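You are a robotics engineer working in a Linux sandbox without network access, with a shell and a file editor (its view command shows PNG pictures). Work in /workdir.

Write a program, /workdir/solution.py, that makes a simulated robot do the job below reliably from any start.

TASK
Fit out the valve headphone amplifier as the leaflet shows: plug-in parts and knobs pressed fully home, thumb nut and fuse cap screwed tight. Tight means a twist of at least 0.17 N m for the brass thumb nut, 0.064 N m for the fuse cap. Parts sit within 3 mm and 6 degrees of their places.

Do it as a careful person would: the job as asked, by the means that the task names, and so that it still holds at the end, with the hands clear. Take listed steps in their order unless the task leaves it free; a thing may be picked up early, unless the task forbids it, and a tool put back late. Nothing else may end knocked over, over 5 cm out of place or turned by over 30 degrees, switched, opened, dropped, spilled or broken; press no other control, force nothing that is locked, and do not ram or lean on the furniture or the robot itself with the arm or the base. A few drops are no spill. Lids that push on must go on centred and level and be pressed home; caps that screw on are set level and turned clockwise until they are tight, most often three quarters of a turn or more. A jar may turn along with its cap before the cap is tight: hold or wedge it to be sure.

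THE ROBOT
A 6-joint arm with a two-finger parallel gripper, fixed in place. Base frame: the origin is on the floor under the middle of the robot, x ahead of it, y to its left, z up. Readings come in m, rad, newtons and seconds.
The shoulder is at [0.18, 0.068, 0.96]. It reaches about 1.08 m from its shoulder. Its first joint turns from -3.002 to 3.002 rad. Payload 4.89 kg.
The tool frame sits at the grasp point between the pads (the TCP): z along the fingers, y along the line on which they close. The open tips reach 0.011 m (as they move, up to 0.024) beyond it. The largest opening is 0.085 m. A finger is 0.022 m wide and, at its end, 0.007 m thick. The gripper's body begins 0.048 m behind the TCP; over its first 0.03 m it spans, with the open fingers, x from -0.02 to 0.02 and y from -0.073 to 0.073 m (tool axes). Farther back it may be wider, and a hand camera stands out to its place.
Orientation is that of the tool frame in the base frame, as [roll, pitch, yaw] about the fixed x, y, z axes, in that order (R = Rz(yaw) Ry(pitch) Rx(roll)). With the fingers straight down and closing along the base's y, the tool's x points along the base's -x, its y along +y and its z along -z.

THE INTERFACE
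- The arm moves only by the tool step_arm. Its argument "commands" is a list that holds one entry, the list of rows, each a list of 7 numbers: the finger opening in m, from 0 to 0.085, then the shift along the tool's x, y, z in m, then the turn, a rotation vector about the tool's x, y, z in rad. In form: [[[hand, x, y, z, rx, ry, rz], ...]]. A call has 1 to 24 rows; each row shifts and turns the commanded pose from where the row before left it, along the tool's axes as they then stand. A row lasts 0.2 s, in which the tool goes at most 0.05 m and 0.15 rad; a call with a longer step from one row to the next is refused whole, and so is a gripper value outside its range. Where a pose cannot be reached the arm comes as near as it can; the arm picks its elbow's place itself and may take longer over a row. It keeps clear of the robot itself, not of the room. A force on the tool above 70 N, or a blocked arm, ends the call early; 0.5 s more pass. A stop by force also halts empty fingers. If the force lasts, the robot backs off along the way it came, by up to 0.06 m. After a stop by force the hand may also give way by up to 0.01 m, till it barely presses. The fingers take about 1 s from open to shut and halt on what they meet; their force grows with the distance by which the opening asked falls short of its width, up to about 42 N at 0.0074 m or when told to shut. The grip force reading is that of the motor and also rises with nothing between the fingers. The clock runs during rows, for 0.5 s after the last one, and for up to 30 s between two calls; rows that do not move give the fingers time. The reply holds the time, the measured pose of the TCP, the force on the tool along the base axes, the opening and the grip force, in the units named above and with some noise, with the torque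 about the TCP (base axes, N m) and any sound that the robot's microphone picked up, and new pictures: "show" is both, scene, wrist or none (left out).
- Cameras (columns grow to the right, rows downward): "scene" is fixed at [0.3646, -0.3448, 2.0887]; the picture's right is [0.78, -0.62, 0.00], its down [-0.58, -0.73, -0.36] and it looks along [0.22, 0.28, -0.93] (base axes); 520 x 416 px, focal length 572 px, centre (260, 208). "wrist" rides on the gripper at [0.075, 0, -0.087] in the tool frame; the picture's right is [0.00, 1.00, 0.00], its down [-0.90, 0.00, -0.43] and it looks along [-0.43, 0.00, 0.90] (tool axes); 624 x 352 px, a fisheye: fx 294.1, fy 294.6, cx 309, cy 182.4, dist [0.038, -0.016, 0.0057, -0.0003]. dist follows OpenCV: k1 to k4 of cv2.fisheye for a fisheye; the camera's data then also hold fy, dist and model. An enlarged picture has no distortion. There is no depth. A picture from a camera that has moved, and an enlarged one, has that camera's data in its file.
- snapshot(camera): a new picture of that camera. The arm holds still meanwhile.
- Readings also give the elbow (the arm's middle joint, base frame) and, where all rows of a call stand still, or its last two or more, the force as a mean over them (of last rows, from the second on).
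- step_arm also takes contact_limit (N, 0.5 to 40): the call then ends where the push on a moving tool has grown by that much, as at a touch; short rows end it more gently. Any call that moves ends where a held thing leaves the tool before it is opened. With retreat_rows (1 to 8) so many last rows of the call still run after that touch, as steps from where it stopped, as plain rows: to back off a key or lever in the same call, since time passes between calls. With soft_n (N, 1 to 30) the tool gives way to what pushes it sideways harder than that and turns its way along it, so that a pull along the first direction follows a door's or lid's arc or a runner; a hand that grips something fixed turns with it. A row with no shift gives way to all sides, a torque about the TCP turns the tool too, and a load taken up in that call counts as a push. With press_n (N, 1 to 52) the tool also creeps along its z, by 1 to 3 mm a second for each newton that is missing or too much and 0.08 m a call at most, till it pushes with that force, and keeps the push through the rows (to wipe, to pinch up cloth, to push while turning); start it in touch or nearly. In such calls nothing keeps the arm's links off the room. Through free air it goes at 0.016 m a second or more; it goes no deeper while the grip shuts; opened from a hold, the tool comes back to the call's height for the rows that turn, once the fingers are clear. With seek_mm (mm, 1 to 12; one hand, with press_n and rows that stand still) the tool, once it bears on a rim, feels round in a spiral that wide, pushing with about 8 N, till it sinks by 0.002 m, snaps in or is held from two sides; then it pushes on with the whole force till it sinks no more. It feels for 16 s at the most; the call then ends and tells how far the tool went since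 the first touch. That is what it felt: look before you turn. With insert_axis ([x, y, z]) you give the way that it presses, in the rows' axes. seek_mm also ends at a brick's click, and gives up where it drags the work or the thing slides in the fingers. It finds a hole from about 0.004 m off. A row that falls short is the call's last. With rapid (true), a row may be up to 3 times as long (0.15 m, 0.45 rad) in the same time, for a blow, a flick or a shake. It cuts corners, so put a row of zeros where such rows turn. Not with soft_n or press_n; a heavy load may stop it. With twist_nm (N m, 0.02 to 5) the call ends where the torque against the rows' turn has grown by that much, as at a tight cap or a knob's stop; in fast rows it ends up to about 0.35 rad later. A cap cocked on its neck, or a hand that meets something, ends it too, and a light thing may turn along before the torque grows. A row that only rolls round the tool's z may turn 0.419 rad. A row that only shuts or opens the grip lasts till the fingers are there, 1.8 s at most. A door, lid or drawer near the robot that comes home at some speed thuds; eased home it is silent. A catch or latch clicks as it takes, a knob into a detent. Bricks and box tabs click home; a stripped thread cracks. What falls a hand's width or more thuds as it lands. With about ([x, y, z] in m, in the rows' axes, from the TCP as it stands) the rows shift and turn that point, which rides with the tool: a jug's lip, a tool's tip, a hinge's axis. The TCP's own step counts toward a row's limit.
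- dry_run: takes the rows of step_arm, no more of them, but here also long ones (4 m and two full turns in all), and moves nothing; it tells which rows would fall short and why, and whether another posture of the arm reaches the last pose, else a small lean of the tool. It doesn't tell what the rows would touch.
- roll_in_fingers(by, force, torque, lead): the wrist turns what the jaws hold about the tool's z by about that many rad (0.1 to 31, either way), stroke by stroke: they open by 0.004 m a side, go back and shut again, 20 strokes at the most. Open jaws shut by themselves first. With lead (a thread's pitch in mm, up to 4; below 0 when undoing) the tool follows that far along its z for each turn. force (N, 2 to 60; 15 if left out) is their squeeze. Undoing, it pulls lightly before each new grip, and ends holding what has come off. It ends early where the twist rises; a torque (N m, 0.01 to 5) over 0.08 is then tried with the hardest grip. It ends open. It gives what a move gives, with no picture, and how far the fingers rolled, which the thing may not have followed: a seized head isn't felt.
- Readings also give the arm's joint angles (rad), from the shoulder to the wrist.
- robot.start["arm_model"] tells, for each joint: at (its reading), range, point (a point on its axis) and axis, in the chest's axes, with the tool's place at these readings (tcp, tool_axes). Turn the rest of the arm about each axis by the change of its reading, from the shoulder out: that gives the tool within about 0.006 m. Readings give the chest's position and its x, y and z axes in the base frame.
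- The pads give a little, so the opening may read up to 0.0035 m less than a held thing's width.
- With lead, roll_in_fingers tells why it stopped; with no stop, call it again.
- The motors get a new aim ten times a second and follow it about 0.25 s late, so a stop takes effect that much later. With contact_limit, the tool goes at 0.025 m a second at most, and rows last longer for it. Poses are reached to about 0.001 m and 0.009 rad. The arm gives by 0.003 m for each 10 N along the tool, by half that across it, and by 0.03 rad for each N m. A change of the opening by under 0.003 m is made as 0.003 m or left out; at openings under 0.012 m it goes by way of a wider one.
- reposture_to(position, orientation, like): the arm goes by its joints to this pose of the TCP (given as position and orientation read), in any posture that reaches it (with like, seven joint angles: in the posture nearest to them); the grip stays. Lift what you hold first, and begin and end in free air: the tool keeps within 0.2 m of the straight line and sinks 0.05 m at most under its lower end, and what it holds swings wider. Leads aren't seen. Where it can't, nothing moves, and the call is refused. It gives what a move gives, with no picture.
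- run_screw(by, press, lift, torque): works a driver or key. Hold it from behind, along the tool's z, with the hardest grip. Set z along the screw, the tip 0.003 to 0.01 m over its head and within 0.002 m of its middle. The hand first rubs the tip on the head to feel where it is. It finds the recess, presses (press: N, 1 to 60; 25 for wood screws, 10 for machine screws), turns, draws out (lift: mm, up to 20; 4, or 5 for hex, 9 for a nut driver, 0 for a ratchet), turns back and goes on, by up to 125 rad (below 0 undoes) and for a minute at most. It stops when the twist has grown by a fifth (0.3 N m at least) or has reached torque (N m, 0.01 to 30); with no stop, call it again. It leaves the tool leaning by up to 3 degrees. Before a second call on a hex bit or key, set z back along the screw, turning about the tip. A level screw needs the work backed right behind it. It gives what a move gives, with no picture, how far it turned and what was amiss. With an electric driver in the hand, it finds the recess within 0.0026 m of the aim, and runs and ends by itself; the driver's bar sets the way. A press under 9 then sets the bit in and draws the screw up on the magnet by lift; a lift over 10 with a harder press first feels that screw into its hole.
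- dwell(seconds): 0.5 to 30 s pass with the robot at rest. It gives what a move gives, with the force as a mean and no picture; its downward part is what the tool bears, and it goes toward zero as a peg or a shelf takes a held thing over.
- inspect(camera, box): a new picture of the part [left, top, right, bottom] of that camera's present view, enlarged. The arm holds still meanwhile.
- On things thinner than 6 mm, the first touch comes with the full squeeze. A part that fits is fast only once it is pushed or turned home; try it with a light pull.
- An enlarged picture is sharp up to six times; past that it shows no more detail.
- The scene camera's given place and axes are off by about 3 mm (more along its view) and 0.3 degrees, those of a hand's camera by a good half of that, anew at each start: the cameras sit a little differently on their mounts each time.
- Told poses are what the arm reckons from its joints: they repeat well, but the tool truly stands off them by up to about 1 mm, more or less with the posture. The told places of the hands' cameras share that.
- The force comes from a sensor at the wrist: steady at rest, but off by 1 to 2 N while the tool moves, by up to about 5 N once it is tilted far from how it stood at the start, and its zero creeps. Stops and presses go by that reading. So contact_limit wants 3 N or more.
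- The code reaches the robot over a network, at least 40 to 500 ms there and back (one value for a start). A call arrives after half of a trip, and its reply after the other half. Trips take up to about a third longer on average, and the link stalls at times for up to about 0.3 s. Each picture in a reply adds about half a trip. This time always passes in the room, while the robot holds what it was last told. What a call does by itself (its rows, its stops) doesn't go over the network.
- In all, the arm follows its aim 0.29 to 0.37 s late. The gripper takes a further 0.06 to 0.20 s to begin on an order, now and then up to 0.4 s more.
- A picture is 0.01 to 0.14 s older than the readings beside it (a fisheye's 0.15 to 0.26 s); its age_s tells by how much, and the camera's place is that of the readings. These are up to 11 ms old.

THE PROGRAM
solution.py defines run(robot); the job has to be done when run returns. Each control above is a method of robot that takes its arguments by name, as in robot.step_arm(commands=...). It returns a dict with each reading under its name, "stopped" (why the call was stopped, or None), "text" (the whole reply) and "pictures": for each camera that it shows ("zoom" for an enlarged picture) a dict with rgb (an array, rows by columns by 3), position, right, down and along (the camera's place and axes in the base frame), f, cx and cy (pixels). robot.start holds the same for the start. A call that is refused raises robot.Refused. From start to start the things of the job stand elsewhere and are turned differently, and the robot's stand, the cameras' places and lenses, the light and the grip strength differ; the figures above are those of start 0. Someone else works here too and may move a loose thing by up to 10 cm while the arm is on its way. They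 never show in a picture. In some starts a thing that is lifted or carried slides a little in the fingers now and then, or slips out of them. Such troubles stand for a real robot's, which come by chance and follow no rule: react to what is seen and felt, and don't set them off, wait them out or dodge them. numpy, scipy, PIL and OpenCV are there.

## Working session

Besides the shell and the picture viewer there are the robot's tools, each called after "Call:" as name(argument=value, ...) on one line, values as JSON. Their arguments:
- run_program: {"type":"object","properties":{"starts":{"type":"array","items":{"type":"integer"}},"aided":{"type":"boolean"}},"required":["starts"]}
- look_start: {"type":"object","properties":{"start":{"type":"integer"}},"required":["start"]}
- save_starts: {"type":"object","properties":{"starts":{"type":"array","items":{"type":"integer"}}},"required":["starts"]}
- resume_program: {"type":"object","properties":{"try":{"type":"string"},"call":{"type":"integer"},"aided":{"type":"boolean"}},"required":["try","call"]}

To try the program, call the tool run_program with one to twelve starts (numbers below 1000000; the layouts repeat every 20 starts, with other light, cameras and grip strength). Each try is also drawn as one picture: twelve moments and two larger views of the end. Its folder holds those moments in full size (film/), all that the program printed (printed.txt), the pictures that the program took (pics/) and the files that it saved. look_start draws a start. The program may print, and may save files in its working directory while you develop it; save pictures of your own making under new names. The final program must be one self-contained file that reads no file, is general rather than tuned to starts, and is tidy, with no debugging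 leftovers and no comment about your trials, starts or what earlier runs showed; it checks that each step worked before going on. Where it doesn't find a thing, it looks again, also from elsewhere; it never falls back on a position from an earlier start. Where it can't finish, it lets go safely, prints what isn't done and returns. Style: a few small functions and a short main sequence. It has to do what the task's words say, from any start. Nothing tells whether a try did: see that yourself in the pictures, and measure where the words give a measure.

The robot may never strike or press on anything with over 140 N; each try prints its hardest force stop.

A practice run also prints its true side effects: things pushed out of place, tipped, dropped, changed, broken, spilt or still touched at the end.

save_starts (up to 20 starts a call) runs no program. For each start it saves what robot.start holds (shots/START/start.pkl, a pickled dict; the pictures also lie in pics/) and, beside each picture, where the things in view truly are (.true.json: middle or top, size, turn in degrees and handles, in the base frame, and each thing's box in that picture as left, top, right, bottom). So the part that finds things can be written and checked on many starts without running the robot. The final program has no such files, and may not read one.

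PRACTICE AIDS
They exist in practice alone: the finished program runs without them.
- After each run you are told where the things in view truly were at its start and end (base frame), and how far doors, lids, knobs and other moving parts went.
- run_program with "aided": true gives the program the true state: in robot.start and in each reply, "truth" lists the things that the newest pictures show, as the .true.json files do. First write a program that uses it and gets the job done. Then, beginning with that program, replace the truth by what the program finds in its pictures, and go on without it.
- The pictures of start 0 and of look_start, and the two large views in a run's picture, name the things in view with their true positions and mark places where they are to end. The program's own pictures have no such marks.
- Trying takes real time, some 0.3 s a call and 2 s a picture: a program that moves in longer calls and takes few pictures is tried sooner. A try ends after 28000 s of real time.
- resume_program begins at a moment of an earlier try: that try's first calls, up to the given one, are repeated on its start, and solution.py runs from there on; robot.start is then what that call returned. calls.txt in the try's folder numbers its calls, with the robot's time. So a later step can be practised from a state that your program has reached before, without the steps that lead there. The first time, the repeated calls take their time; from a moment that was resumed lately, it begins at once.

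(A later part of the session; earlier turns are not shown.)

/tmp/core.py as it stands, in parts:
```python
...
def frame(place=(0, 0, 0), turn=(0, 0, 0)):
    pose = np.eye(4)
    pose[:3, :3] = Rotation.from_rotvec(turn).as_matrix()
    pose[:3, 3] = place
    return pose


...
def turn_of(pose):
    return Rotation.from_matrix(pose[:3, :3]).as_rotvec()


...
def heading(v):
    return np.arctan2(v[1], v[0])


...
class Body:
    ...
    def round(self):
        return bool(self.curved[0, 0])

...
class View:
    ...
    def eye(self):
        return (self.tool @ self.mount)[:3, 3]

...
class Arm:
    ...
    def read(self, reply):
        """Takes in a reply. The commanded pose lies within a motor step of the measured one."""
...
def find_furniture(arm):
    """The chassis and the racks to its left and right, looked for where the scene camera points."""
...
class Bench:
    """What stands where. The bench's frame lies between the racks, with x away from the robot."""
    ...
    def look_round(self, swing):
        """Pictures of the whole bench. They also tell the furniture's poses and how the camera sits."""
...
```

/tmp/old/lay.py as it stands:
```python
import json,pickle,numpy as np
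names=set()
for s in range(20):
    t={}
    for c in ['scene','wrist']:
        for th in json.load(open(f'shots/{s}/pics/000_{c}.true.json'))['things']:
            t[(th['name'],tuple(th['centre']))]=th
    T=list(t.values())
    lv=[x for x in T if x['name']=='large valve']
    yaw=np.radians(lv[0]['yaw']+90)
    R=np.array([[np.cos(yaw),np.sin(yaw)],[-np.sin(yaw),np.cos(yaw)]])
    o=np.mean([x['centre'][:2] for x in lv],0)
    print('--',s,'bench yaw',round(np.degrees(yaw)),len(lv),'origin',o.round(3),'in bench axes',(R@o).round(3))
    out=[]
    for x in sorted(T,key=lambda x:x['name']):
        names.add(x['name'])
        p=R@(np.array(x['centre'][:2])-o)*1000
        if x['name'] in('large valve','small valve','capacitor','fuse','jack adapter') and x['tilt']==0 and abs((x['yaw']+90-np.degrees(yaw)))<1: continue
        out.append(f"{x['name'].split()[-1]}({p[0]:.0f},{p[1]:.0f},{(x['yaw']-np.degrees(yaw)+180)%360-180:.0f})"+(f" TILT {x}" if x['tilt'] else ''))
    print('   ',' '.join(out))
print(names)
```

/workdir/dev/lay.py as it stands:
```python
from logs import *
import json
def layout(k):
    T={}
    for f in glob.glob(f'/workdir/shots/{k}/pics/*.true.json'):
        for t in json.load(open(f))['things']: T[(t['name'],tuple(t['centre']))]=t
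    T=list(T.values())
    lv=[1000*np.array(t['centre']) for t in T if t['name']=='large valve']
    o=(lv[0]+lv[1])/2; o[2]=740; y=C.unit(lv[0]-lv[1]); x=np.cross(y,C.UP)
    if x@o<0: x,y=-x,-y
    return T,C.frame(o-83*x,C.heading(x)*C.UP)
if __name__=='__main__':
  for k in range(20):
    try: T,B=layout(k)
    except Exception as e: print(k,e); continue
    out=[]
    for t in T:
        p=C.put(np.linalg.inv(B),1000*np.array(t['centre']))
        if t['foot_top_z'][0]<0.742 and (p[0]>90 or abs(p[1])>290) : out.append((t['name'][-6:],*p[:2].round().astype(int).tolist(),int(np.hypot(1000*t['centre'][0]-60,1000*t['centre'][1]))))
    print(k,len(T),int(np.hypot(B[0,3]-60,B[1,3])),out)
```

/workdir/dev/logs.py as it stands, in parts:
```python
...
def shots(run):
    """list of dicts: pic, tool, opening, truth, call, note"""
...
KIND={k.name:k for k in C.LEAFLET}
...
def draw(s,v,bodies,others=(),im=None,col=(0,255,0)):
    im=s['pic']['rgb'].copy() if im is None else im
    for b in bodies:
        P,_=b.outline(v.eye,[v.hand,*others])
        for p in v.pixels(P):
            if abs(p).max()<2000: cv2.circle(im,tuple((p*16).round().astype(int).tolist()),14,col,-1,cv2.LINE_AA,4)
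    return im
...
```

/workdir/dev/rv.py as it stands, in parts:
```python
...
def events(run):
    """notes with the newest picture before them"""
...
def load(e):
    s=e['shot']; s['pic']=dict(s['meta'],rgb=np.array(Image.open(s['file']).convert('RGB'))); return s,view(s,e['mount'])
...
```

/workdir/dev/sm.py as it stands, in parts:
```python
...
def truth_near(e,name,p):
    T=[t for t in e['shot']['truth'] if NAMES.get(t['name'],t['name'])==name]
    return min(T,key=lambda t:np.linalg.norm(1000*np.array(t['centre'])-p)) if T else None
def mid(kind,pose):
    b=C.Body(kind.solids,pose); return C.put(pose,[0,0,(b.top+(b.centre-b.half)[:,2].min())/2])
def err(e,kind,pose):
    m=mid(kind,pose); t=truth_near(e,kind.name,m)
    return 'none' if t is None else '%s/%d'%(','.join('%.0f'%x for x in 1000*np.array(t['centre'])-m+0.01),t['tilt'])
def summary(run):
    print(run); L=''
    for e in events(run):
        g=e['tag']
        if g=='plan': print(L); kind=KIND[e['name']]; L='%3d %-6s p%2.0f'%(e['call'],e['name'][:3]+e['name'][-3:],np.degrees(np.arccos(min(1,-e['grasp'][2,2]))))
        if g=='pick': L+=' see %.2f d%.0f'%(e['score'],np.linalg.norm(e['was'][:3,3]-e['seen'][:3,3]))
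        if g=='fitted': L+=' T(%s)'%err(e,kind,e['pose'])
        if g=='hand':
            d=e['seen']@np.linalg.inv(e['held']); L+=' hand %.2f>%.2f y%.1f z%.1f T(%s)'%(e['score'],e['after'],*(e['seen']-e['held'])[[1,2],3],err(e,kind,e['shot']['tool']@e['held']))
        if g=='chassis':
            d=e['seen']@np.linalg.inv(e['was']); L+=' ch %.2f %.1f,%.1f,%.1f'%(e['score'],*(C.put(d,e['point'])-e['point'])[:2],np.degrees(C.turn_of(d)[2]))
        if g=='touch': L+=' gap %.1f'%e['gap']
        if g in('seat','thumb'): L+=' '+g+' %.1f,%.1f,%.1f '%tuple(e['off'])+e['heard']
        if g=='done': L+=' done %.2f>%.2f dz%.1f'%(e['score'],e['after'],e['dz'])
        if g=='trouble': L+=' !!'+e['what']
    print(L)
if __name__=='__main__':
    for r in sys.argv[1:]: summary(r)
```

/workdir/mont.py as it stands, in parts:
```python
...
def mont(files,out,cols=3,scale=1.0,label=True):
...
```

Call:
run_program(starts=[51,53,55,57,66,70,76,79], aided=true)

```text
start 51: the program ran to its end; ended at 884 s after 318 calls; force stops 0; side effects: none; picture: runs/015_start51/film.png
truly, at the start (base frame, m): amplifier chassis middle [0.516, -0.565, 0.797], turned -127.0 degrees; valve screen middle [0.351, -0.526, 0.778], turned 121.0 degrees; valve screen middle [0.275, -0.479, 0.778], turned 71.0 degrees; transformer cover middle [0.758, -0.347, 0.766], turned -55.0 degrees; large valve middle [0.714, -0.445, 0.815], turned -135.0 degrees; small valve middle [0.672, -0.403, 0.796], turned -135.0 degrees; capacitor middle [0.615, -0.357, 0.786], turned 158.0 degrees; control knob middle [0.687, -0.481, 0.749], turned 138.0 degrees; large valve middle [0.41, -0.75, 0.815], turned -135.0 degrees; small valve middle [0.368, -0.707, 0.796], turned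 -135.0 degrees; capacitor middle [0.327, -0.666, 0.791], turned -135.0 degrees; control knob middle [0.304, -0.57, 0.749], turned 174.0 degrees; brass thumb nut middle [0.489, -0.392, 0.747], turned 52.0 degrees; fuse cap middle [0.371, -0.781, 0.752], turned 56.0 degrees; jack adapter middle [0.286, -0.626, 0.77], turned -135.0 degrees; pillar middle [0.152, -0.753, 0.83], turned -135.0 degrees
truly, at the end (base frame, m): amplifier chassis middle [0.516, -0.565, 0.797], turned -127.0 degrees; valve screen middle [0.575, -0.473, 0.828], turned 99.0 degrees; valve screen middle [0.446, -0.647, 0.828], turned 50.0 degrees; transformer cover middle [0.557, -0.596, 0.816], turned -126.0 degrees; large valve middle [0.62, -0.518, 0.846], turned -127.0 degrees; small valve middle [0.574, -0.474, 0.828], turned 143.0 degrees; capacitor middle [0.484, -0.606, 0.822], turned -127.0 degrees; control knob middle [0.43, -0.578, 0.803], turned -110.0 degrees; small valve middle [0.446, -0.647, 0.828], turned 143.0 degrees; capacitor middle [0.546, -0.522, 0.822], turned -127.0 degrees; control knob middle [0.504, -0.478, 0.803], turned -103.0 degrees; brass thumb nut middle [0.557, -0.595, 0.85], turned 33.0 degrees; fuse cap middle [0.505, -0.557, 0.816], turned 143.0 degrees; jack adapter middle [0.465, -0.527, 0.818], turned -112.0 degrees; amplifier leaflet middle [0.646, -0.754, 0.873], turned -134.0 degrees; fir tree middle [0.24, -0.742, 0.772], turned -135.0 degrees
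capacitor: it is not where it was

start 53: the program ran to its end; ended at 877 s after 300 calls; force stops 0; side effects: none; picture: runs/015_start53/film.png
truly, at the start (base frame, m): amplifier chassis middle [0.585, 0.508, 0.797], turned -41.0 degrees; valve screen middle [0.37, 0.424, 0.778], turned 89.0 degrees; valve screen middle [0.559, 0.824, 0.778], turned -44.0 degrees; transformer cover middle [0.28, 0.528, 0.766], turned 10.0 degrees; fuse middle [0.357, 0.555, 0.778], turned -45.0 degrees; large valve middle [0.481, 0.679, 0.815], turned -45.0 degrees; small valve middle [0.438, 0.636, 0.796], turned -45.0 degrees; capacitor middle [0.409, 0.603, 0.786], turned -14.0 degrees; control knob middle [0.506, 0.334, 0.749], turned 42.0 degrees; large valve middle [0.785, 0.375, 0.815], turned -45.0 degrees; small valve middle [0.742, 0.332, 0.796], turned -45.0 degrees; capacitor middle [0.701, 0.291, 0.791], turned -45.0 degrees; control knob middle [0.681, 0.341, 0.749], turned 125.0 degrees; brass thumb nut middle [0.394, 0.48, 0.747], turned 86.0 degrees; fuse cap middle [0.393, 0.349, 0.752], turned -59.0 degrees; jack adapter middle [0.661, 0.251, 0.77], turned -45.0 degrees
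truly, at the end (base frame, m): amplifier chassis middle [0.585, 0.508, 0.797], turned -41.0 degrees; valve screen middle [0.499, 0.574, 0.828], turned 48.0 degrees; valve screen middle [0.66, 0.43, 0.828], turned -100.0 degrees; transformer cover middle [0.618, 0.545, 0.816], turned 49.0 degrees; large valve middle [0.546, 0.615, 0.846], turned -41.0 degrees; small valve middle [0.499, 0.573, 0.828], turned -131.0 degrees; capacitor middle [0.623, 0.472, 0.822], turned -41.0 degrees; control knob middle [0.498, 0.502, 0.803], turned 61.0 degrees; small valve middle [0.661, 0.43, 0.828], turned -131.0 degrees; capacitor middle [0.545, 0.541, 0.822], turned -41.0 degrees; control knob middle [0.591, 0.42, 0.803], turned -171.0 degrees; brass thumb nut middle [0.618, 0.545, 0.85], turned 42.0 degrees; fuse cap middle [0.576, 0.497, 0.816], turned -78.0 degrees; jack adapter middle [0.543, 0.46, 0.818], turned -27.0 degrees; amplifier leaflet middle [0.783, 0.627, 0.873], turned -45.0 degrees; fir tree middle [0.778, 0.205, 0.772], turned -45.0 degrees
capacitor: it is not where it was

start 55: the program ran to its end; ended at 1682 s after 548 calls; force stops 0; side effects: none; picture: runs/015_start55/film.png
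truly, at the start (base frame, m): amplifier chassis middle [0.712, 0.135, 0.797], turned -88.0 degrees; valve screen middle [0.565, 0.195, 0.778], turned 79.0 degrees; valve screen middle [0.512, 0.314, 0.778], turned 42.0 degrees; transformer cover middle [0.513, 0.432, 0.766], turned -140.0 degrees; large valve middle [0.77, 0.39, 0.815], turned -90.0 degrees; small valve middle [0.71, 0.39, 0.796], turned -90.0 degrees; capacitor middle [0.652, 0.379, 0.786], turned 91.0 degrees; control knob middle [0.692, 0.312, 0.749], turned -170.0 degrees; large valve middle [0.77, -0.04, 0.815], turned -90.0 degrees; small valve middle [0.71, -0.04, 0.796], turned -90.0 degrees; capacitor middle [0.652, -0.04, 0.791], turned -90.0 degrees; control knob middle [0.519, 0.018, 0.749], turned -167.0 degrees; brass thumb nut middle [0.568, 0.262, 0.747], turned 100.0 degrees; fuse cap middle [0.565, 0.144, 0.752], turned -49.0 degrees; jack adapter middle [0.595, -0.04, 0.77], turned -90.0 degrees; peg tier middle [0.54, 0.605, 0.756], turned -90.0 degrees
truly, at the end (base frame, m): amplifier chassis middle [0.712, 0.135, 0.797], turned -88.0 degrees; valve screen middle [0.707, 0.027, 0.828], turned 20.0 degrees; valve screen middle [0.7, 0.242, 0.828], turned 89.0 degrees; transformer cover middle [0.762, 0.137, 0.816], turned -178.0 degrees; large valve middle [0.77, 0.037, 0.846], turned -88.0 degrees; small valve middle [0.7, 0.242, 0.828], turned 2.0 degrees; capacitor middle [0.712, 0.083, 0.823], turned -88.0 degrees; control knob middle [0.652, 0.071, 0.803], turned -78.0 degrees; large valve middle [0.764, 0.237, 0.846], turned -88.0 degrees; small valve middle [0.707, 0.027, 0.828], turned -178.0 degrees; capacitor middle [0.708, 0.187, 0.822], turned -88.0 degrees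; control knob middle [0.648, 0.195, 0.803], turned -120.0 degrees; brass thumb nut middle [0.762, 0.136, 0.85], turned 132.0 degrees; fuse cap middle [0.698, 0.134, 0.816], turned 13.0 degrees; jack adapter middle [0.648, 0.133, 0.818], turned -87.0 degrees; amplifier leaflet middle [0.949, 0.188, 0.873], turned -89.0 degrees
capacitor: it does not go in
capacitor: it is not where it was
capacitor: it is not to be seen
capacitor: it does not go in

start 57: the program ran to its end; ended at 827 s after 297 calls; force stops 0; side effects: none; picture: runs/015_start57/film.png
truly, at the start (base frame, m): amplifier chassis middle [0.479, -0.528, 0.797], turned -140.0 degrees; valve screen middle [0.655, -0.251, 0.778], turned 69.0 degrees; valve screen middle [0.463, -0.328, 0.778], turned 158.0 degrees; transformer cover middle [0.347, -0.439, 0.766], turned 122.0 degrees; fuse middle [0.555, -0.286, 0.778], turned -135.0 degrees; large valve middle [0.679, -0.41, 0.815], turned -135.0 degrees; small valve middle [0.636, -0.368, 0.796], turned -135.0 degrees; capacitor middle [0.595, -0.327, 0.791], turned -135.0 degrees; control knob middle [0.207, -0.509, 0.749], turned 141.0 degrees; large valve middle [0.375, -0.714, 0.815], turned -135.0 degrees; small valve middle [0.332, -0.672, 0.796], turned -135.0 degrees; capacitor middle [0.298, -0.624, 0.786], turned -8.0 degrees; control knob middle [0.261, -0.454, 0.749], turned 105.0 degrees; brass thumb nut middle [0.465, -0.219, 0.747], turned -14.0 degrees; fuse cap middle [0.283, -0.529, 0.752], turned -104.0 degrees; jack adapter middle [0.251, -0.59, 0.77], turned -135.0 degrees
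truly, at the end (base frame, m): amplifier chassis middle [0.479, -0.528, 0.797], turned -140.0 degrees; valve screen middle [0.392, -0.592, 0.828], turned 4.0 degrees; valve screen middle [0.556, -0.452, 0.828], turned 119.0 degrees; transformer cover middle [0.512, -0.567, 0.816], turned 131.0 degrees; large valve middle [0.591, -0.505, 0.846], turned -140.0 degrees; small valve middle [0.556, -0.452, 0.828], turned 130.0 degrees; capacitor middle [0.517, -0.493, 0.822], turned -140.0 degrees; control knob middle [0.486, -0.441, 0.803], turned -179.0 degrees; small valve middle [0.392, -0.592, 0.828], turned 130.0 degrees; capacitor middle [0.439, -0.56, 0.822], turned -140.0 degrees; control knob middle [0.392, -0.521, 0.803], turned 100.0 degrees; brass thumb nut middle [0.512, -0.566, 0.85], turned -32.0 degrees; fuse cap middle [0.47, -0.518, 0.816], turned -87.0 degrees; jack adapter middle [0.438, -0.48, 0.818], turned -110.0 degrees; amplifier leaflet middle [0.621, -0.696, 0.873], turned -137.0 degrees; fir tree middle [0.205, -0.707, 0.772], turned -135.0 degrees

start 66: the program ran to its end; ended at 803 s after 304 calls; force stops 0; side effects: none; picture: runs/015_start66/film.png
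truly, at the start (base frame, m): amplifier chassis middle [0.764, -0.103, 0.797], turned -90.0 degrees; valve screen middle [0.897, 0.202, 0.778], turned 118.0 degrees; valve screen middle [0.83, 0.09, 0.778], turned -9.0 degrees; transformer cover middle [0.602, -0.061, 0.766], turned 90.0 degrees; fuse middle [0.645, 0.14, 0.778], turned -90.0 degrees; large valve middle [0.82, 0.14, 0.815], turned -90.0 degrees; small valve middle [0.76, 0.14, 0.796], turned -90.0 degrees; capacitor middle [0.702, 0.14, 0.791], turned -90.0 degrees; control knob middle [0.749, -0.381, 0.749], turned -16.0 degrees; large valve middle [0.82, -0.29, 0.815], turned -90.0 degrees; small valve middle [0.76, -0.29, 0.796], turned -90.0 degrees; capacitor middle [0.702, -0.29, 0.791], turned -90.0 degrees; control knob middle [0.547, -0.282, 0.749], turned 72.0 degrees; brass thumb nut middle [0.553, 0.072, 0.747], turned 1.0 degrees; fuse cap middle [0.842, -0.403, 0.752], turned -8.0 degrees; jack adapter middle [0.645, -0.29, 0.77], turned -90.0 degrees
truly, at the end (base frame, m): amplifier chassis middle [0.764, -0.103, 0.797], turned -90.0 degrees; valve screen middle [0.756, -0.211, 0.828], turned 59.0 degrees; valve screen middle [0.756, 0.005, 0.828], turned 21.0 degrees; transformer cover middle [0.814, -0.103, 0.816], turned 90.0 degrees; large valve middle [0.819, -0.003, 0.846], turned -90.0 degrees; small valve middle [0.756, 0.005, 0.828], turned -180.0 degrees; capacitor middle [0.763, -0.155, 0.822], turned -90.0 degrees; control knob middle [0.703, -0.165, 0.803], turned 88.0 degrees; large valve middle [0.82, -0.203, 0.846], turned -90.0 degrees; small valve middle [0.757, -0.211, 0.828], turned -180.0 degrees; capacitor middle [0.762, -0.051, 0.822], turned -90.0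 degrees; control knob middle [0.702, -0.041, 0.803], turned 117.0 degrees; brass thumb nut middle [0.814, -0.103, 0.85], turned -23.0 degrees; fuse cap middle [0.75, -0.103, 0.816], turned 179.0 degrees; jack adapter middle [0.701, -0.103, 0.818], turned -60.0 degrees; amplifier leaflet middle [0.975, -0.161, 0.873], turned -88.0 degrees

start 70: the program ran to its end; ended at 2475 s after 719 calls; force stops 0; side effects: none; picture: runs/015_start70/film.png
truly, at the start (base frame, m): amplifier chassis middle [0.4, -0.614, 0.797], turned -140.0 degrees; valve screen middle [0.271, -0.429, 0.778], turned -128.0 degrees; valve screen middle [0.221, -0.575, 0.778], turned -47.0 degrees; transformer cover middle [0.422, -0.284, 0.766], turned 163.0 degrees; large valve middle [0.573, -0.516, 0.815], turned -135.0 degrees; small valve middle [0.53, -0.474, 0.796], turned -135.0 degrees; capacitor middle [0.489, -0.433, 0.791], turned -135.0 degrees; control knob middle [0.28, -0.501, 0.749], turned 85.0 degrees; large valve middle [0.269, -0.82, 0.815], turned -135.0 degrees; small valve middle [0.226, -0.778, 0.796], turned -135.0 degrees; capacitor middle [0.185, -0.737, 0.791], turned -135.0 degrees; control knob middle [0.181, -0.655, 0.749], turned -124.0 degrees; brass thumb nut middle [0.221, -0.465, 0.747], turned 102.0 degrees; fuse cap middle [0.202, -0.891, 0.752], turned -36.0 degrees; jack adapter middle [0.145, -0.697, 0.77], turned -135.0 degrees; peg tier middle [0.562, -0.202, 0.756], turned -135.0 degrees
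truly, at the end (base frame, m): amplifier chassis middle [0.4, -0.614, 0.797], turned -140.0 degrees; valve screen middle [0.271, -0.429, 0.778], turned -128.0 degrees; valve screen middle [0.221, -0.575, 0.778], turned -47.0 degrees; transformer cover middle [0.432, -0.652, 0.816], turned 130.0 degrees; large valve middle [0.573, -0.516, 0.815], turned -135.0 degrees; small valve middle [0.53, -0.474, 0.796], turned -135.0 degrees; capacitor middle [0.489, -0.433, 0.791], turned -135.0 degrees; control knob middle [0.28, -0.501, 0.749], turned 85.0 degrees; large valve middle [0.269, -0.82, 0.815], turned -135.0 degrees; small valve middle [0.226, -0.778, 0.796], turned -135.0 degrees; capacitor middle [0.185, -0.737, 0.791], turned -135.0 degrees; control knob middle [0.181, -0.655, 0.749], turned -124.0 degrees; brass thumb nut middle [0.192, -0.511, 0.747], turned 116.0 degrees; fuse cap middle [0.202, -0.891, 0.752], turned -36.0 degrees; jack adapter middle [0.145, -0.697, 0.77], turned -135.0 degrees; fir tree middle [0.099, -0.813, 0.772], turned -135.0 degrees
thumb nut: it is not where it was
thumb nut: the chassis is not where it was
thumb nut: the chassis is not where it was
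thumb nut: the chassis is not where it was
thumb nut: the chassis is not where it was
thumb nut: the chassis is not where it was
thumb nut: the chassis is not where it was
thumb nut: the chassis is not where it was
Stopped, as the thumb nut cannot be fitted. Not done: thumb nut, fuse, fuse cap, capacitor, small valve, valve screen, large valve, knob, jack adapter.

start 76: the program ran to its end; ended at 1824 s after 531 calls; force stops 0; side effects: none; picture: runs/015_start76/film.png
truly, at the start (base frame, m): amplifier chassis middle [0.366, 0.672, 0.797], turned -49.0 degrees; valve screen middle [0.224, 0.967, 0.778], turned 131.0 degrees; valve screen middle [0.323, 0.506, 0.778], turned -175.0 degrees; transformer cover middle [0.084, 0.836, 0.766], turned -171.0 degrees; fuse middle [0.145, 0.767, 0.778], turned -45.0 degrees; large valve middle [0.269, 0.891, 0.815], turned -45.0 degrees; small valve middle [0.226, 0.849, 0.796], turned -45.0 degrees; capacitor middle [0.185, 0.808, 0.791], turned -45.0 degrees; control knob middle [0.097, 0.693, 0.749], turned -50.0 degrees; large valve middle [0.573, 0.587, 0.815], turned -45.0 degrees; small valve middle [0.53, 0.544, 0.796], turned -45.0 degrees; capacitor middle [0.489, 0.503, 0.791], turned -45.0 degrees; control knob middle [0.17, 0.598, 0.749], turned -31.0 degrees; brass thumb nut middle [0.262, 0.528, 0.747], turned -58.0 degrees; fuse cap middle [0.534, 0.451, 0.752], turned 82.0 degrees; jack adapter middle [0.449, 0.463, 0.77], turned -45.0 degrees
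truly, at the end (base frame, m): amplifier chassis middle [0.366, 0.672, 0.797], turned -49.0 degrees; valve screen middle [0.224, 0.967, 0.778], turned 131.0 degrees; valve screen middle [0.323, 0.506, 0.778], turned -175.0 degrees; transformer cover middle [0.404, 0.704, 0.816], turned 131.0 degrees; large valve middle [0.269, 0.891, 0.815], turned -45.0 degrees; small valve middle [0.438, 0.525, 0.751], turned 132.0 degrees; capacitor middle [0.399, 0.631, 0.822], turned -49.0 degrees; control knob middle [0.097, 0.693, 0.749], turned -50.0 degrees; large valve middle [0.573, 0.587, 0.815], turned -45.0 degrees; small valve middle [0.29, 0.749, 0.828], turned 41.0 degrees; capacitor middle [0.331, 0.71, 0.822], turned -49.0 degrees; control knob middle [0.17, 0.598, 0.749], turned -31.0 degrees; brass thumb nut middle [0.404, 0.704, 0.85], turned -38.0 degrees; fuse cap middle [0.356, 0.662, 0.816], turned -175.0 degrees; jack adapter middle [0.449, 0.463, 0.77], turned -45.0 degrees; pillar middle [0.576, 0.329, 0.83], turned -45.0 degrees
transformer cover: it is not in the fingers
small valve: it does not go in
small valve: it does not go in
small valve: it does not sit in its place
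small valve: it is not to be reached
small valve: it is not to be reached
small valve: it is not to be reached
small valve: it is not to be reached
Stopped, as the small valve cannot be fitted. Not done: small valve, valve screen, large valve, knob, jack adapter.

start 79: the program ran to its end; ended at 2313 s after 655 calls; force stops 0; side effects: none; picture: runs/015_start79/film.png
truly, at the start (base frame, m): amplifier chassis middle [0.773, -0.058, 0.797], turned -85.0 degrees; valve screen middle [0.574, -0.157, 0.778], turned -53.0 degrees; valve screen middle [0.721, 0.229, 0.778], turned -139.0 degrees; transformer cover middle [0.547, 0.033, 0.766], turned -84.0 degrees; fuse middle [0.645, 0.14, 0.778], turned -90.0 degrees; large valve middle [0.82, 0.14, 0.815], turned -90.0 degrees; small valve middle [0.76, 0.14, 0.796], turned -90.0 degrees; capacitor middle [0.702, 0.14, 0.791], turned -90.0 degrees; control knob middle [0.55, -0.272, 0.749], turned -157.0 degrees; large valve middle [0.82, -0.29, 0.815], turned -90.0 degrees; small valve middle [0.76, -0.29, 0.796], turned -90.0 degrees; capacitor middle [0.702, -0.29, 0.791], turned -90.0 degrees; control knob middle [0.832, -0.393, 0.749], turned -63.0 degrees; brass thumb nut middle [0.623, -0.086, 0.747], turned 2.0 degrees; fuse cap middle [0.571, -0.089, 0.752], turned -135.0 degrees; jack adapter middle [0.645, -0.29, 0.77], turned -90.0 degrees
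truly, at the end (base frame, m): amplifier chassis middle [0.773, -0.058, 0.797], turned -85.0 degrees; valve screen middle [0.574, -0.157, 0.778], turned -53.0 degrees; valve screen middle [0.721, 0.229, 0.778], turned -139.0 degrees; transformer cover middle [0.823, -0.054, 0.816], turned -85.0 degrees; large valve middle [0.82, 0.14, 0.815], turned -90.0 degrees; small valve middle [0.757, 0.141, 0.808], turned -91.0 degrees; capacitor middle [0.776, -0.11, 0.822], turned -85.0 degrees; control knob middle [0.55, -0.272, 0.749], turned -157.0 degrees; large valve middle [0.82, -0.29, 0.815], turned -90.0 degrees; small valve middle [0.757, 0.049, 0.828], turned -175.0 degrees; capacitor middle [0.767, -0.006, 0.822], turned -85.0 degrees; control knob middle [0.832, -0.393, 0.749], turned -63.0 degrees; brass thumb nut middle [0.823, -0.054, 0.85], turned -28.0 degrees; fuse cap middle [0.76, -0.059, 0.816], turned 122.0 degrees; jack adapter middle [0.645, -0.29, 0.77], turned -90.0 degrees; pillar middle [0.7, -0.475, 0.83], turned -90.0 degrees
small valve: it does not go in
small valve: it does not go in
small valve: it does not go in
small valve: it does not go in
small valve: it does not go in
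small valve: it is not to be seen
small valve: it is not to be seen
Stopped, as the small valve cannot be fitted. Not done: small valve, valve screen, large valve, knob, jack adapter.
```

```bash
cd /workdir/dev; python3 - <<'E'
s=open('sm.py').read()
s=s.replace("        if g=='trouble':","""        if g=='examined':
            L+='\\n     exam %s %.2f tilt%.0f T(%s)'%(e['name'],e['score'],np.degrees(np.arccos(np.clip(e['pose'][2,2],-1,1))),err(e,KIND[e['name']],e['pose']))
        if g=='trouble':""")
s=s.replace("def summary(run):","def summary(run,a=0,b=9999):").replace("        g=e['tag']\n","        g=e['tag']\n        if not a<=e['call']<=b: continue\n")
s=s.replace("    for r in sys.argv[1:]: summary(r)","    for r in sys.argv[1:]: r,*k=r.split(':'); summary(r,*map(int,k))")
open('sm.py','w').write(s)
E
python3 sm.py 015_start70:0:130 015_start79:100:260 015_start76:130:290 | cut -c1-210
```

```text
015_start70

 19 traver p 0 see 0.94 d1 T(0,1,-0/0) hand 0.88>0.91 y-0.2 z-0.2 T(1,-0,1/0) ch 0.88 -0.4,0.4,0.0 gap 0.4 seat -0.2,-0.1,0.3  done 0.82>0.87 dz-0.3
 34 thunut p 0 see 0.03 d4 !!it is not where it was
     exam large valve 0.64 tilt1 T(2,0,-2/0)
     exam thumb nut 0.53 tilt2 T(0,0,-1/0)
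     exam capacitor 0.63 tilt2 T(-0,2,-0/0)
     exam small valve 0.54 tilt0 T(2,-1,-4/0)
 82 thunut p 0 see 0.81 d1 T(1,1,-1/0) hand 0.45>0.81 y-1.4 z0.1 T(0,-0,-1/2) ch 0.30 -1.1,-0.7,-0.8 !!the chassis is not where it was
     exam large valve 0.46 tilt1 T(2,1,1/0)
     exam large valve 0.20 tilt89 T(-59,-82,57/0)
015_start79
 gap 7.3 seat -0.1,-0.4,0.4 snap done 0.89>0.91 dz1.1
106 captor p 0 see 0.91 d2 T(-0,0,-0/0) hand 0.84>0.84 y-0.0 z-0.0 T(0,-0,-0/0) ch 0.89 -0.3,-0.2,-0.1 gap 10.5 gap 10.2 gap 105.8 seat -0.3,-0.2,-1.1 snap done 0.90>0.90 dz0.6
124 smalve p 0 see 0.89 d4 T(-0,-0,-1/0) hand 0.82>0.82 y-0.1 z-0.2 T(-1,1,-1/0) ch 0.86 0.1,-0.2,0.2 gap 10.3 gap 10.0 gap 108.6 !!it does not go in
     exam large valve 0.79 tilt0 T(1,0,-1/0)
     exam small valve 0.79 tilt0 T(0,0,-2/0)
176 smalve p 0 see 0.87 d0 T(0,0,-2/0) hand 0.80>0.83 y-0.3 z0.3 T(0,0,-2/0) ch 0.83 -0.1,0.2,0.0 gap 11.9 gap 11.9 gap 110.7 !!it does not go in
     exam large valve 0.78 tilt0 T(0,-0,-0/0)
     exam small valve 0.81 tilt0 T(0,0,-1/0)
228 smalve p 0 see 0.86 d0 T(0,-0,-1/0) hand 0.83>0.87 y0.2 z-0.4 T(0,0,-1/0) ch 0.88 -0.0,0.0,0.2 gap 11.8 gap 11.8 gap 110.6 !!it does not go in
015_start76
 done 0.92>0.93 dz0.4
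130 captor p 0 see 0.90 d0 T(-0,0,-0/0) hand 0.86>0.86 y-0.1 z-0.2 T(0,0,-0/0) ch 0.86 0.2,0.1,-0.0 gap 7.1 seat -0.3,0.3,0.2 snap done 0.91>0.91 dz0.6
146 smalve p 0 see 0.90 d1 T(-1,-1,-1/0) hand 0.81>0.81 y-0.3 z-0.5 T(0,-0,-1/0) ch 0.86 -0.1,0.0,0.0 gap 9.4 gap 4.6 seat -0.3,0.6,-0.6 snap done 0.83>0.90 dz1.6
163 smalve p 7 see 0.89 d2 T(-0,0,-1/0) hand 0.72>0.76 y-0.1 z-1.0 T(-0,-0,-0/0) ch 0.85 0.1,-0.3,-0.1 gap 11.3 gap 11.2 gap 108.8 !!it does not go in
     exam valve screen 0.88 tilt0 T(1,-0,0/0)
     exam small valve 0.77 tilt0 T(0,-1,-1/0)
215 smalve p 7 see 0.89 d0 T(0,-1,-1/0) hand 0.76>0.81 y0.2 z-0.5 T(0,0,-0/1) ch 0.83 0.1,-0.3,-0.1 gap 11.2 gap 11.0 gap 109.8 !!it does not go in
     exam small valve 0.78 tilt0 T(0,-0,-2/0)
261 smalve p 7 see 0.87 d0 T(-0,-0,-2/0) hand 0.74>0.73 y0.1 z0.1 T(-0,0,-1/0) ch 0.85 0.0,-0.3,-0.1 gap 10.5 gap 10.4 gap 107.8 seat -1.7,-1.8,6.3  thumb -1.4,-0.3,-57.2  done 0.26>0.28 dz-1.2 !!it does not si
```

```bash
cd /workdir/dev; python3 rv.py 015_start79 131 138 | cut -c1-330; python3 rv.py 015_start79 183 190 | cut -c1-330;  python3 - <<'E'
from rv import *
for r in ('015_start79','015_start76'):
    E=events(r); ch=None
    for e in E:
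        if e['tag']=='hand' and e['name']=='small valve':
            T=e['shot']['truth']; ch=[t for t in T if t['name']=='amplifier chassis']; P=e['shot']['tool']@e['held']
            v=min((t for t in T if t['name']=='small valve'),key=lambda t:np.linalg.norm(1000*np.array(t['centre'])-P[:3,3]))
            print(r,e['call'],'true yaw',v['yaw'],'tilt',v['tilt'],'chassis',ch and ch[0]['yaw'],'believed %.1f'%np.degrees(C.heading(P[:3,0])))
E
```

```text
131 step 16 {} t 545.9 [755.5  48.4 890. ] F [0.4, -0.2, 0.8] w 20.8  
132 inspect
    note hand {'name': 'small valve', 'score': 0.82, 'after': 0.82}
133 inspect
    note chassis {'score': 0.86, 'point': array([756.3 ,  48.87, 805.  ])}
134 step 2 {} t 549.2 [756.1  48.6 874.3] F [0.1, -0.2, 1.0] w 20.8  
135 step 8 {'contact_limit': 4} t 550.9 [756.1  48.3 869.4] F [0.2, -0.4, 1.3] w 20.8  stopped in row 4: the force on the tool changed by as much as was asked; the commanded pose now lies on the row's line, as far along as the tool got
    note touch {'gap': 10.28}
136 step 8 {'press_n': 12} t 553.5 [756.3  48.6 869.1] F [-2.1, -0.3, 11.7] w 20.8  
    note touch {'gap': 9.98}
137 step 8 {'press_n': 12, 'seek_mm': 4} t 570.8 [756.8  48.3 867.7] F [-1.5, -0.8, 9.4] w 20.4  
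    note touch {'gap': 108.58}
    note travel {'height': 895.0}
138 step 18 {} t 575.5 [761.2 140.3 851.5] F [0.4, -0.6, 1.2] w 20.4  
183 step 23 {} t 739.7 [756.4  48.4 891.9] F [0.2, -0.3, 1.0] w 20.8  
184 inspect
    note hand {'name': 'small valve', 'score': 0.8, 'after': 0.83}
185 inspect
    note chassis {'score': 0.83, 'point': array([756.33,  48.97, 805.  ])}
186 step 2 {} t 743.0 [756.7  48.7 875.8] F [0.3, -0.3, 0.8] w 20.8  
187 step 8 {'contact_limit': 4} t 744.8 [756.7  48.7 871.9] F [0.5, -0.4, 0.7] w 20.8  stopped in row 4: the force on the tool changed by as much as was asked; the commanded pose now lies on the row's line, as far along as the tool got
    note touch {'gap': 11.88}
188 step 8 {'press_n': 12} t 747.4 [756.8  48.6 871.9] F [-2.0, 0.0, 11.3] w 20.8  
    note touch {'gap': 11.88}
189 step 8 {'press_n': 12, 'seek_mm': 4} t 764.5 [756.5  49.1 870.7] F [0.4, -4.0, 8.6] w 20.4  
    note touch {'gap': 110.68}
    note travel {'height': 940.0}
190 step 24 {} t 770.7 [ 759.  -289.2  852.2] F [0.2, -0.4, 0.8] w 20.4  
015_start79 132 true yaw -170.0 tilt 0 chassis -85.0 believed 5.2
015_start79 184 true yaw -155.0 tilt 0 chassis -85.0 believed 94.7
015_start79 236 true yaw -158.0 tilt 0 chassis -85.0 believed 94.7
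015_start79 287 true yaw -134.0 tilt 0 chassis -85.0 believed 4.7
015_start79 332 true yaw -94.0 tilt 1 chassis -85.0 believed 94.9
015_start79 450 true yaw -174.0 tilt 1 chassis -85.0 believed 5.1
015_start76 154 true yaw 41.0 tilt 0 chassis -49.0 believed -139.5
015_start76 171 true yaw -67.0 tilt 0 chassis -49.0 believed 130.5
015_start76 223 true yaw -46.0 tilt 1 chassis -49.0 believed 40.5
015_start76 269 true yaw -59.0 tilt 0 chassis -49.0 believed 40.8
```

```bash
cd /workdir/dev; cat > yaw.py <<'E'
from rv import *
from sm import truth_near,mid
import collections
rows=collections.defaultdict(list)
for r in sorted(glob.glob('../runs/01[3-9]*/log.pkl')):
    r=r.split('/')[2]
    if len(sys.argv)>1 and not r.startswith(sys.argv[1]): continue
    for e in events(r):
        g=e['tag']
        if g=='plan': kind=KIND[e['name']]; grasp=e['grasp']; row=None
        if g=='fitted' and kind.turns in(2,4) and kind.slot and e['pose'][2,2]>0.9:
            t=truth_near(e,kind.name,mid(kind,e['pose'])); d0=(t['yaw']-np.degrees(C.heading(e['pose'][:3,0]))+45)%90-45
            row=[r[2:3]+r[-2:],int(round(np.degrees(C.heading(grasp[:3,1]))))%90,int(round(np.degrees(np.arccos(min(1,-grasp[2,2]))))),round(d0)]
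        if g=='hand' and row:
            P=e['shot']['tool']@e['held']; t=truth_near(e,kind.name,mid(kind,P))
            if t: row+=[round((t['yaw']-np.degrees(C.heading(P[:3,0]))+45)%90-45),round(e['shot']['opening'],1)]; rows[kind.name].append(row)
for k,v in rows.items():
    print(k,'(roll: [run pitch yawerr_rack yawerr_hand width])'); by=collections.defaultdict(list)
    for x in v: by[x[1]].append(x)
    for a in sorted(by): print('  ',a,len(by[a]),' '.join('%s:p%d,%d,%d,%.1f'%(x[0],*x[2:]) for x in sorted(by[a],key=lambda x:-abs(x[4]))[:7]))
E
python3 yaw.py
```

```text
capacitor (roll: [run pitch yawerr_rack yawerr_hand width])
   15 1 447:p0,0,0,24.8
   30 2 555:p0,18,18,24.8 555:p0,2,2,24.8
   45 28 579:p0,5,5,24.8 346:p0,2,2,24.9 454:p0,0,-1,24.8 553:p0,0,1,24.8 557:p0,0,1,24.8 576:p0,0,-1,24.8 576:p0,0,-1,24.8
small valve (roll: [run pitch yawerr_rack yawerr_hand width])
   0 1 454:p0,0,0,20.8
   15 28 579:p0,17,17,20.8 346:p0,2,2,20.4 341:p0,0,-1,20.5 343:p0,0,-1,20.4 449:p0,0,-1,20.3 557:p0,0,-1,20.5 579:p0,1,1,20.4
   30 5 579:p0,21,20,20.8 576:p7,0,-18,20.5 576:p7,-10,-10,20.5 579:p0,5,5,20.8 576:p7,4,4,20.9
   45 1 579:p0,41,41,20.8
   60 2 579:p0,-8,-9,20.8 447:p7,0,0,20.8
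   75 3 555:p0,0,-1,20.4 576:p0,0,1,20.5 448:p0,0,0,20.4
large valve (roll: [run pitch yawerr_rack yawerr_hand width])
   0 11 346:p0,0,-1,30.8 553:p0,0,-1,30.8 448:p0,0,0,30.8 449:p0,0,0,30.7 454:p0,0,0,30.7 458:p7,0,0,30.8 462:p0,0,0,30.7
   60 8 343:p0,0,8,30.3 454:p0,0,-7,30.7 346:p0,2,2,30.8 447:p14,0,0,30.9 449:p0,0,0,30.7 452:p7,0,0,30.8 551:p0,0,0,30.8
   75 11 557:p0,0,-1,29.9 341:p0,0,0,30.0 341:p0,0,0,30.0 343:p0,0,0,30.0 447:p0,0,0,30.0 448:p0,0,0,30.0 452:p0,0,0,30.1
```

```bash
cd /workdir/dev; python3 sm.py 015_start51:15:150 015_start53:15:130 015_start57:15:130 015_start55:15:380 015_start66:60:110| grep -E "^0|exam|captor|fuscap.*p ?[1-9]|fuscap" | cut -c1-220; cat > t15.py <<'E'
from logs import *
from lay import layout
class L:
    def note(s,tag,**kw): s.n.append((tag,kw))
C.LOG=L(); C.LOG.n=[]
class FakeArm:
    def __init__(s,run):
        s.q=shots(run); s.mount=C.CAMERA
        s.robot=type('r',(),{'start':pickle.load(open(f'/workdir/runs/{run}/log.pkl','rb'))[0][2]})
    def view(s,*a): s.last=s.q.pop(0); return view(s.last,s.mount)
def rack_err(run,racks):
    T,B=layout(int(run.split('start')[1])%20); out=[]
    for r,y in zip(racks,(215,-215)):
        D=np.linalg.inv(B@C.frame((0,y,0)))@r.pose; out+=[*D[:2,3],np.degrees(C.turn_of(D)[2])]
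    return np.array(out)
def one(run):
    cv2.setNumThreads(1)
    a=FakeArm(run); S=list(a.q); b=C.Bench.__new__(C.Bench); b.arm=a; b.fitted=[]; b.loose=[]
    ov,b.chassis,*b.racks=C.find_furniture(a); e0=rack_err(run,b.racks); r0=list(b.racks)
    b.pose=np.eye(4); views=b.look_round(0); e1=rack_err(run,b.racks)
    return run,e0,e1,cv2.resize(draw(S[0],ov,b.racks,im=draw(S[0],ov,r0),col=(255,0,0))[80:400],None,fx=1,fy=1)
if __name__=='__main__':
    from multiprocessing import Pool
    runs=[r.split('/')[2] for r in sorted(glob.glob('../runs/01[345]*/log.pkl'))]; ims=[]
    with Pool(2) as p:
        for run,e0,e1,im in p.imap(one,runs):
            print(run,e0.round(1),e1.round(1))
            if run in('015_start79','013_start46'): ims.append(im)
    mont(ims,'/tmp/m.png',2)
E
python3 t15.py
```

```text
015_start51
     exam capacitor 0.82 tilt0 T(1,0,-0/0)
 74 fuscap p 0 see 0.84 d1 T(-0,0,0/0) hand 0.76>0.82 y-0.3 z0.5 T(-1,1,-0/0) ch 0.86 0.1,-0.2,-0.0 gap 3.3 seat 0.5,-0.3,3.3  done 0.85>0.87 dz-0.3
 90 captor p 0 see 0.91 d1 T(0,0,-0/0) hand 0.81>0.87 y-0.3 z0.0 T(-0,0,-0/1) ch 0.87 -0.3,0.3,0.2 gap 9.3 gap 6.7 seat 0.2,-0.6,2.5 snap done 0.90>0.91 dz0.4
107 captor p 0 see 0.20 d7 !!it is not where it was
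     exam capacitor 0.78 tilt89 T(-1,-0,-1/90)
134 captor p52 see 0.92 d1 T(-1,-1,-1/90) hand 0.79>0.89 y0.5 z-0.6 T(-0,0,-1/1) ch 0.85 -0.0,-0.2,0.2 gap 11.2 gap 6.6 seat -0.2,-0.6,1.2 snap
015_start53
     exam capacitor 0.83 tilt0 T(-1,-0,-0/0)
 74 fuscap p 0 see 0.87 d0 T(-0,0,0/0) hand 0.68>0.78 y-0.6 z0.1 T(-0,0,0/0) ch 0.88 0.3,0.0,0.0 gap 3.8 seat -0.3,0.4,3.8  done 0.84>0.85 dz0.4
 90 captor p 0 see 0.91 d2 T(-0,0,-0/0) hand 0.78>0.85 y-0.6 z0.0 T(0,0,-0/0) ch 0.86 -0.3,-0.1,-0.0 gap 7.0 seat 0.4,-0.0,-0.4 snap done 0.92>0.93 dz0.3
106 captor p 0 see 0.15 d6 !!it is not where it was
015_start57
     exam capacitor 0.75 tilt89 T(-1,-0,-1/90)
 75 fuscap p 0 see 0.89 d1 T(0,-0,0/0) hand 0.78>0.79 y-0.1 z-0.3 T(-0,-0,0/0) ch 0.86 0.0,0.4,0.0 gap 3.9 seat 0.1,-0.0,3.9  done 0.82>0.85 dz0.3
 91 captor p 0 see 0.90 d2 T(-0,-1,-0/0) hand 0.83>0.84 y-0.1 z-0.3 T(0,-1,-0/1) ch 0.87 0.3,-0.1,0.2 gap 7.1 seat -0.1,-0.2,0.2 snap done 0.90>0.92 dz0.2
107 captor p52 see 0.93 d0 T(-1,-1,-1/90) hand 0.86>0.86 y-0.1 z-0.3 T(-1,-1,-2/1) ch 0.83 0.1,-0.3,-0.2 gap 12.2 gap 11.8 gap 107.7 seat 1.9,4.7,5.6  thumb -1.4,-0.4,0.6 snap
015_start55
     exam capacitor 0.71 tilt0 T(0,-0,-0/0)
 75 fuscap p 0 see 0.87 d0 T(0,0,0/0) hand 0.73>0.77 y-0.2 z0.3 T(0,-1,1/0) ch 0.86 -0.1,0.2,-0.0 gap 3.6 seat 0.2,-0.1,3.6  done 0.85>0.85 dz-0.5
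 91 captor p 0 see 0.91 d0 T(0,0,-0/0) hand 0.86>0.87 y-0.1 z-0.1 T(0,-0,-0/0) ch 0.84 0.0,0.2,-0.0 gap 12.5 gap 12.5 gap 112.4 !!it does not go in
     exam capacitor 0.71 tilt0 T(0,-1,-1/0)
136 captor p 0 see 0.90 d1 T(1,-1,-0/0) hand 0.87>0.88 y-0.0 z-0.4 T(0,0,-0/0) ch 0.84 0.3,-0.3,0.0 gap 10.7 gap 6.9 seat 0.1,0.1,0.2 snap done 0.89>0.90 dz0.5
154 captor p 0 see 0.12 d7 !!it is not where it was
     exam capacitor 0.49 tilt90 T(1,0,-0/90)
     exam capacitor 0.02 tilt87 T(-104,188,74/0)
     exam capacitor 0.02 tilt86 T(-21,-44,22/0)
     exam capacitor 0.01 tilt91 T(-117,-117,79/0)
     exam capacitor 0.02 tilt89 T(-121,224,37/0)
     exam capacitor 0.01 tilt57 T(-240,239,84/0)
     exam capacitor 0.48 tilt90 T(1,0,-1/90)
     exam capacitor 0.02 tilt84 T(-104,193,68/0)
     exam capacitor 0.02 tilt93 T(-10,-42,25/0)
     exam capacitor 0.01 tilt32 T(-104,-109,67/0)
     exam capacitor 0.02 tilt87 T(-121,224,37/0)
     exam capacitor 0.01 tilt62 T(-241,241,83/0) !!it is not to be seen
     exam capacitor 0.55 tilt90 T(1,-0,-1/90)
280 captor p52 see 0.90 d1 T(1,0,-1/90) hand 0.84>0.88 y-0.3 z-0.1 T(0,0,-1/0) ch 0.83 -0.3,-0.9,-0.1 gap 11.3 gap 11.1 gap 111.0 !!it does not go in
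     exam capacitor 0.44 tilt90 T(1,0,-1/90)
     exam capacitor 0.02 tilt93 T(-129,-41,38/90)
     exam capacitor 0.07 tilt95 T(-15,-5,25/0)
     exam capacitor 0.01 tilt4 T(-191,-128,25/90)
     exam capacitor 0.09 tilt86 T(-164,-37,70/0)
     exam capacitor 0.01 tilt88 T(-135,381,67/0)
     exam capacitor 0.56 tilt89 T(0,-0,-1/90)
366 captor p52 see 0.90 d1 T(1,-0,-1/90) hand 0.87>0.87 y0.1 z-0.1 T(1,0,-1/1) ch 0.84 0.0,-0.4,-0.1 gap 11.6 gap 11.1 gap 105.2
015_start66
013_start41 [ 2.7 -0.3 -0.1  1.4  0.3 -0.5] [ 0.8 -1.1 -0.  -0.4 -1.7 -0.1]
013_start43 [-3.3  2.7  0.3 -1.4  2.5  0.1] [-3.8  1.   0.1  0.5  0.8  0. ]
013_start45 [ 2.8  2.9  0.7 -1.1  3.3 -0.2] [ 0.2  0.3 -0.  -0.2  0.2 -0.1]
013_start46 [ 2.2  2.4 -0.5  2.3  4.1 -0.3] [ 0.3 -0.3  0.   0.3  2.4 -1.8]
014_start47 [ 0.8  3.9 -0.1  0.6  3.1 -0.2] [-0.3  0.4  0.1  0.6  0.6 -0.2]
014_start48 [-2.2  0.4  0.  -1.8  1.6 -0.2] [ 0.1  0.1 -0.   0.   0.1 -0.1]
014_start49 [-0.2 -2.1  0.5  1.3 -0.8 -0.1] [ 0.  -0.3 -0.   0.4  0.1 -0.1]
014_start52 [-0.6 -4.1 -0.  -1.8 -0.9 -0.4] [-0.7 -4.9 -0.3 -0.6  0.8 -0.1]
014_start54 [ 5.7  2.5  0.9  0.2  3.6 -0.3] [ 4.  -0.2 -0.1 -0.   0.2 -0.2]
014_start58 [4.5 3.  0.4 4.4 2.6 0. ] [0.9 0.7 0.1 1.2 0.3 0. ]
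014_start62 [ 0.9  2.6  0.1 -0.3  4.3 -0.4] [-0.5  0.4 -0.2 -0.1  0.8 -0.3]
015_start51 [ 0.1  2.7  0.1 -0.5  0.7 -0.1] [ 0.4  0.1 -0.1 -0.4  0.3 -0.2]
015_start53 [-0.  -3.2  0.4 -0.3 -1.5 -0.4] [ 0.1  0.2  0.1 -0.2  0.2  0. ]
015_start55 [ 1.9 -1.7 -0.4 -0.7 -0.7 -0.5] [-0.1 -0.2  0.1  0.2  0.3  0. ]
015_start57 [ 0.4  6.  -0.4  1.1  2.7 -0.1] [ 0.4  5.2 -0.3  0.1 -0.3  0.1]
015_start66 [-1.1  2.  -0.  -1.7  2.4 -0.5] [ 0.1  0.2  0.1 -0.3  0.2  0. ]
015_start70 [-1.9 -0.3  0.6 -0.4  0.8 -0.1] [-0.7 -0.4  0.  -0.1 -0.2 -0.1]
015_start76 [-1.9  2.  -0.2 -0.9 -0.8 -0.1] [-0.  -0.   0.2  0.6  0.  -0.1]
015_start79 [ -1.4 -10.1  -3.8  -0.2  -3.2  -0.2] [-0.6 -9.9 -5.   0.9 -0.2  0.1]Traceback (most recent call last):
  File "/workdir/dev/sm.py", line 30, in <module>
    for r in sys.argv[1:]: r,*k=r.split(':'); summary(r,*map(int,k))
                                              ~~~~~~~^^^^^^^^^^^^^^^
  File "/workdir/dev/sm.py", line 19, in summary
    d=e['seen']@np.linalg.inv(e['held']); L+=' hand %.2f>%.2f y%.1f z%.1f T(%s)'%(e['score'],e['after'],*(e['seen']-e['held'])[[1,2],3],err(e,kind,e['shot']['tool']@e['held']))
                                                                                                                                              ^^^^
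UnboundLocalError: cannot access local variable 'kind' where it is not associated with a value
```

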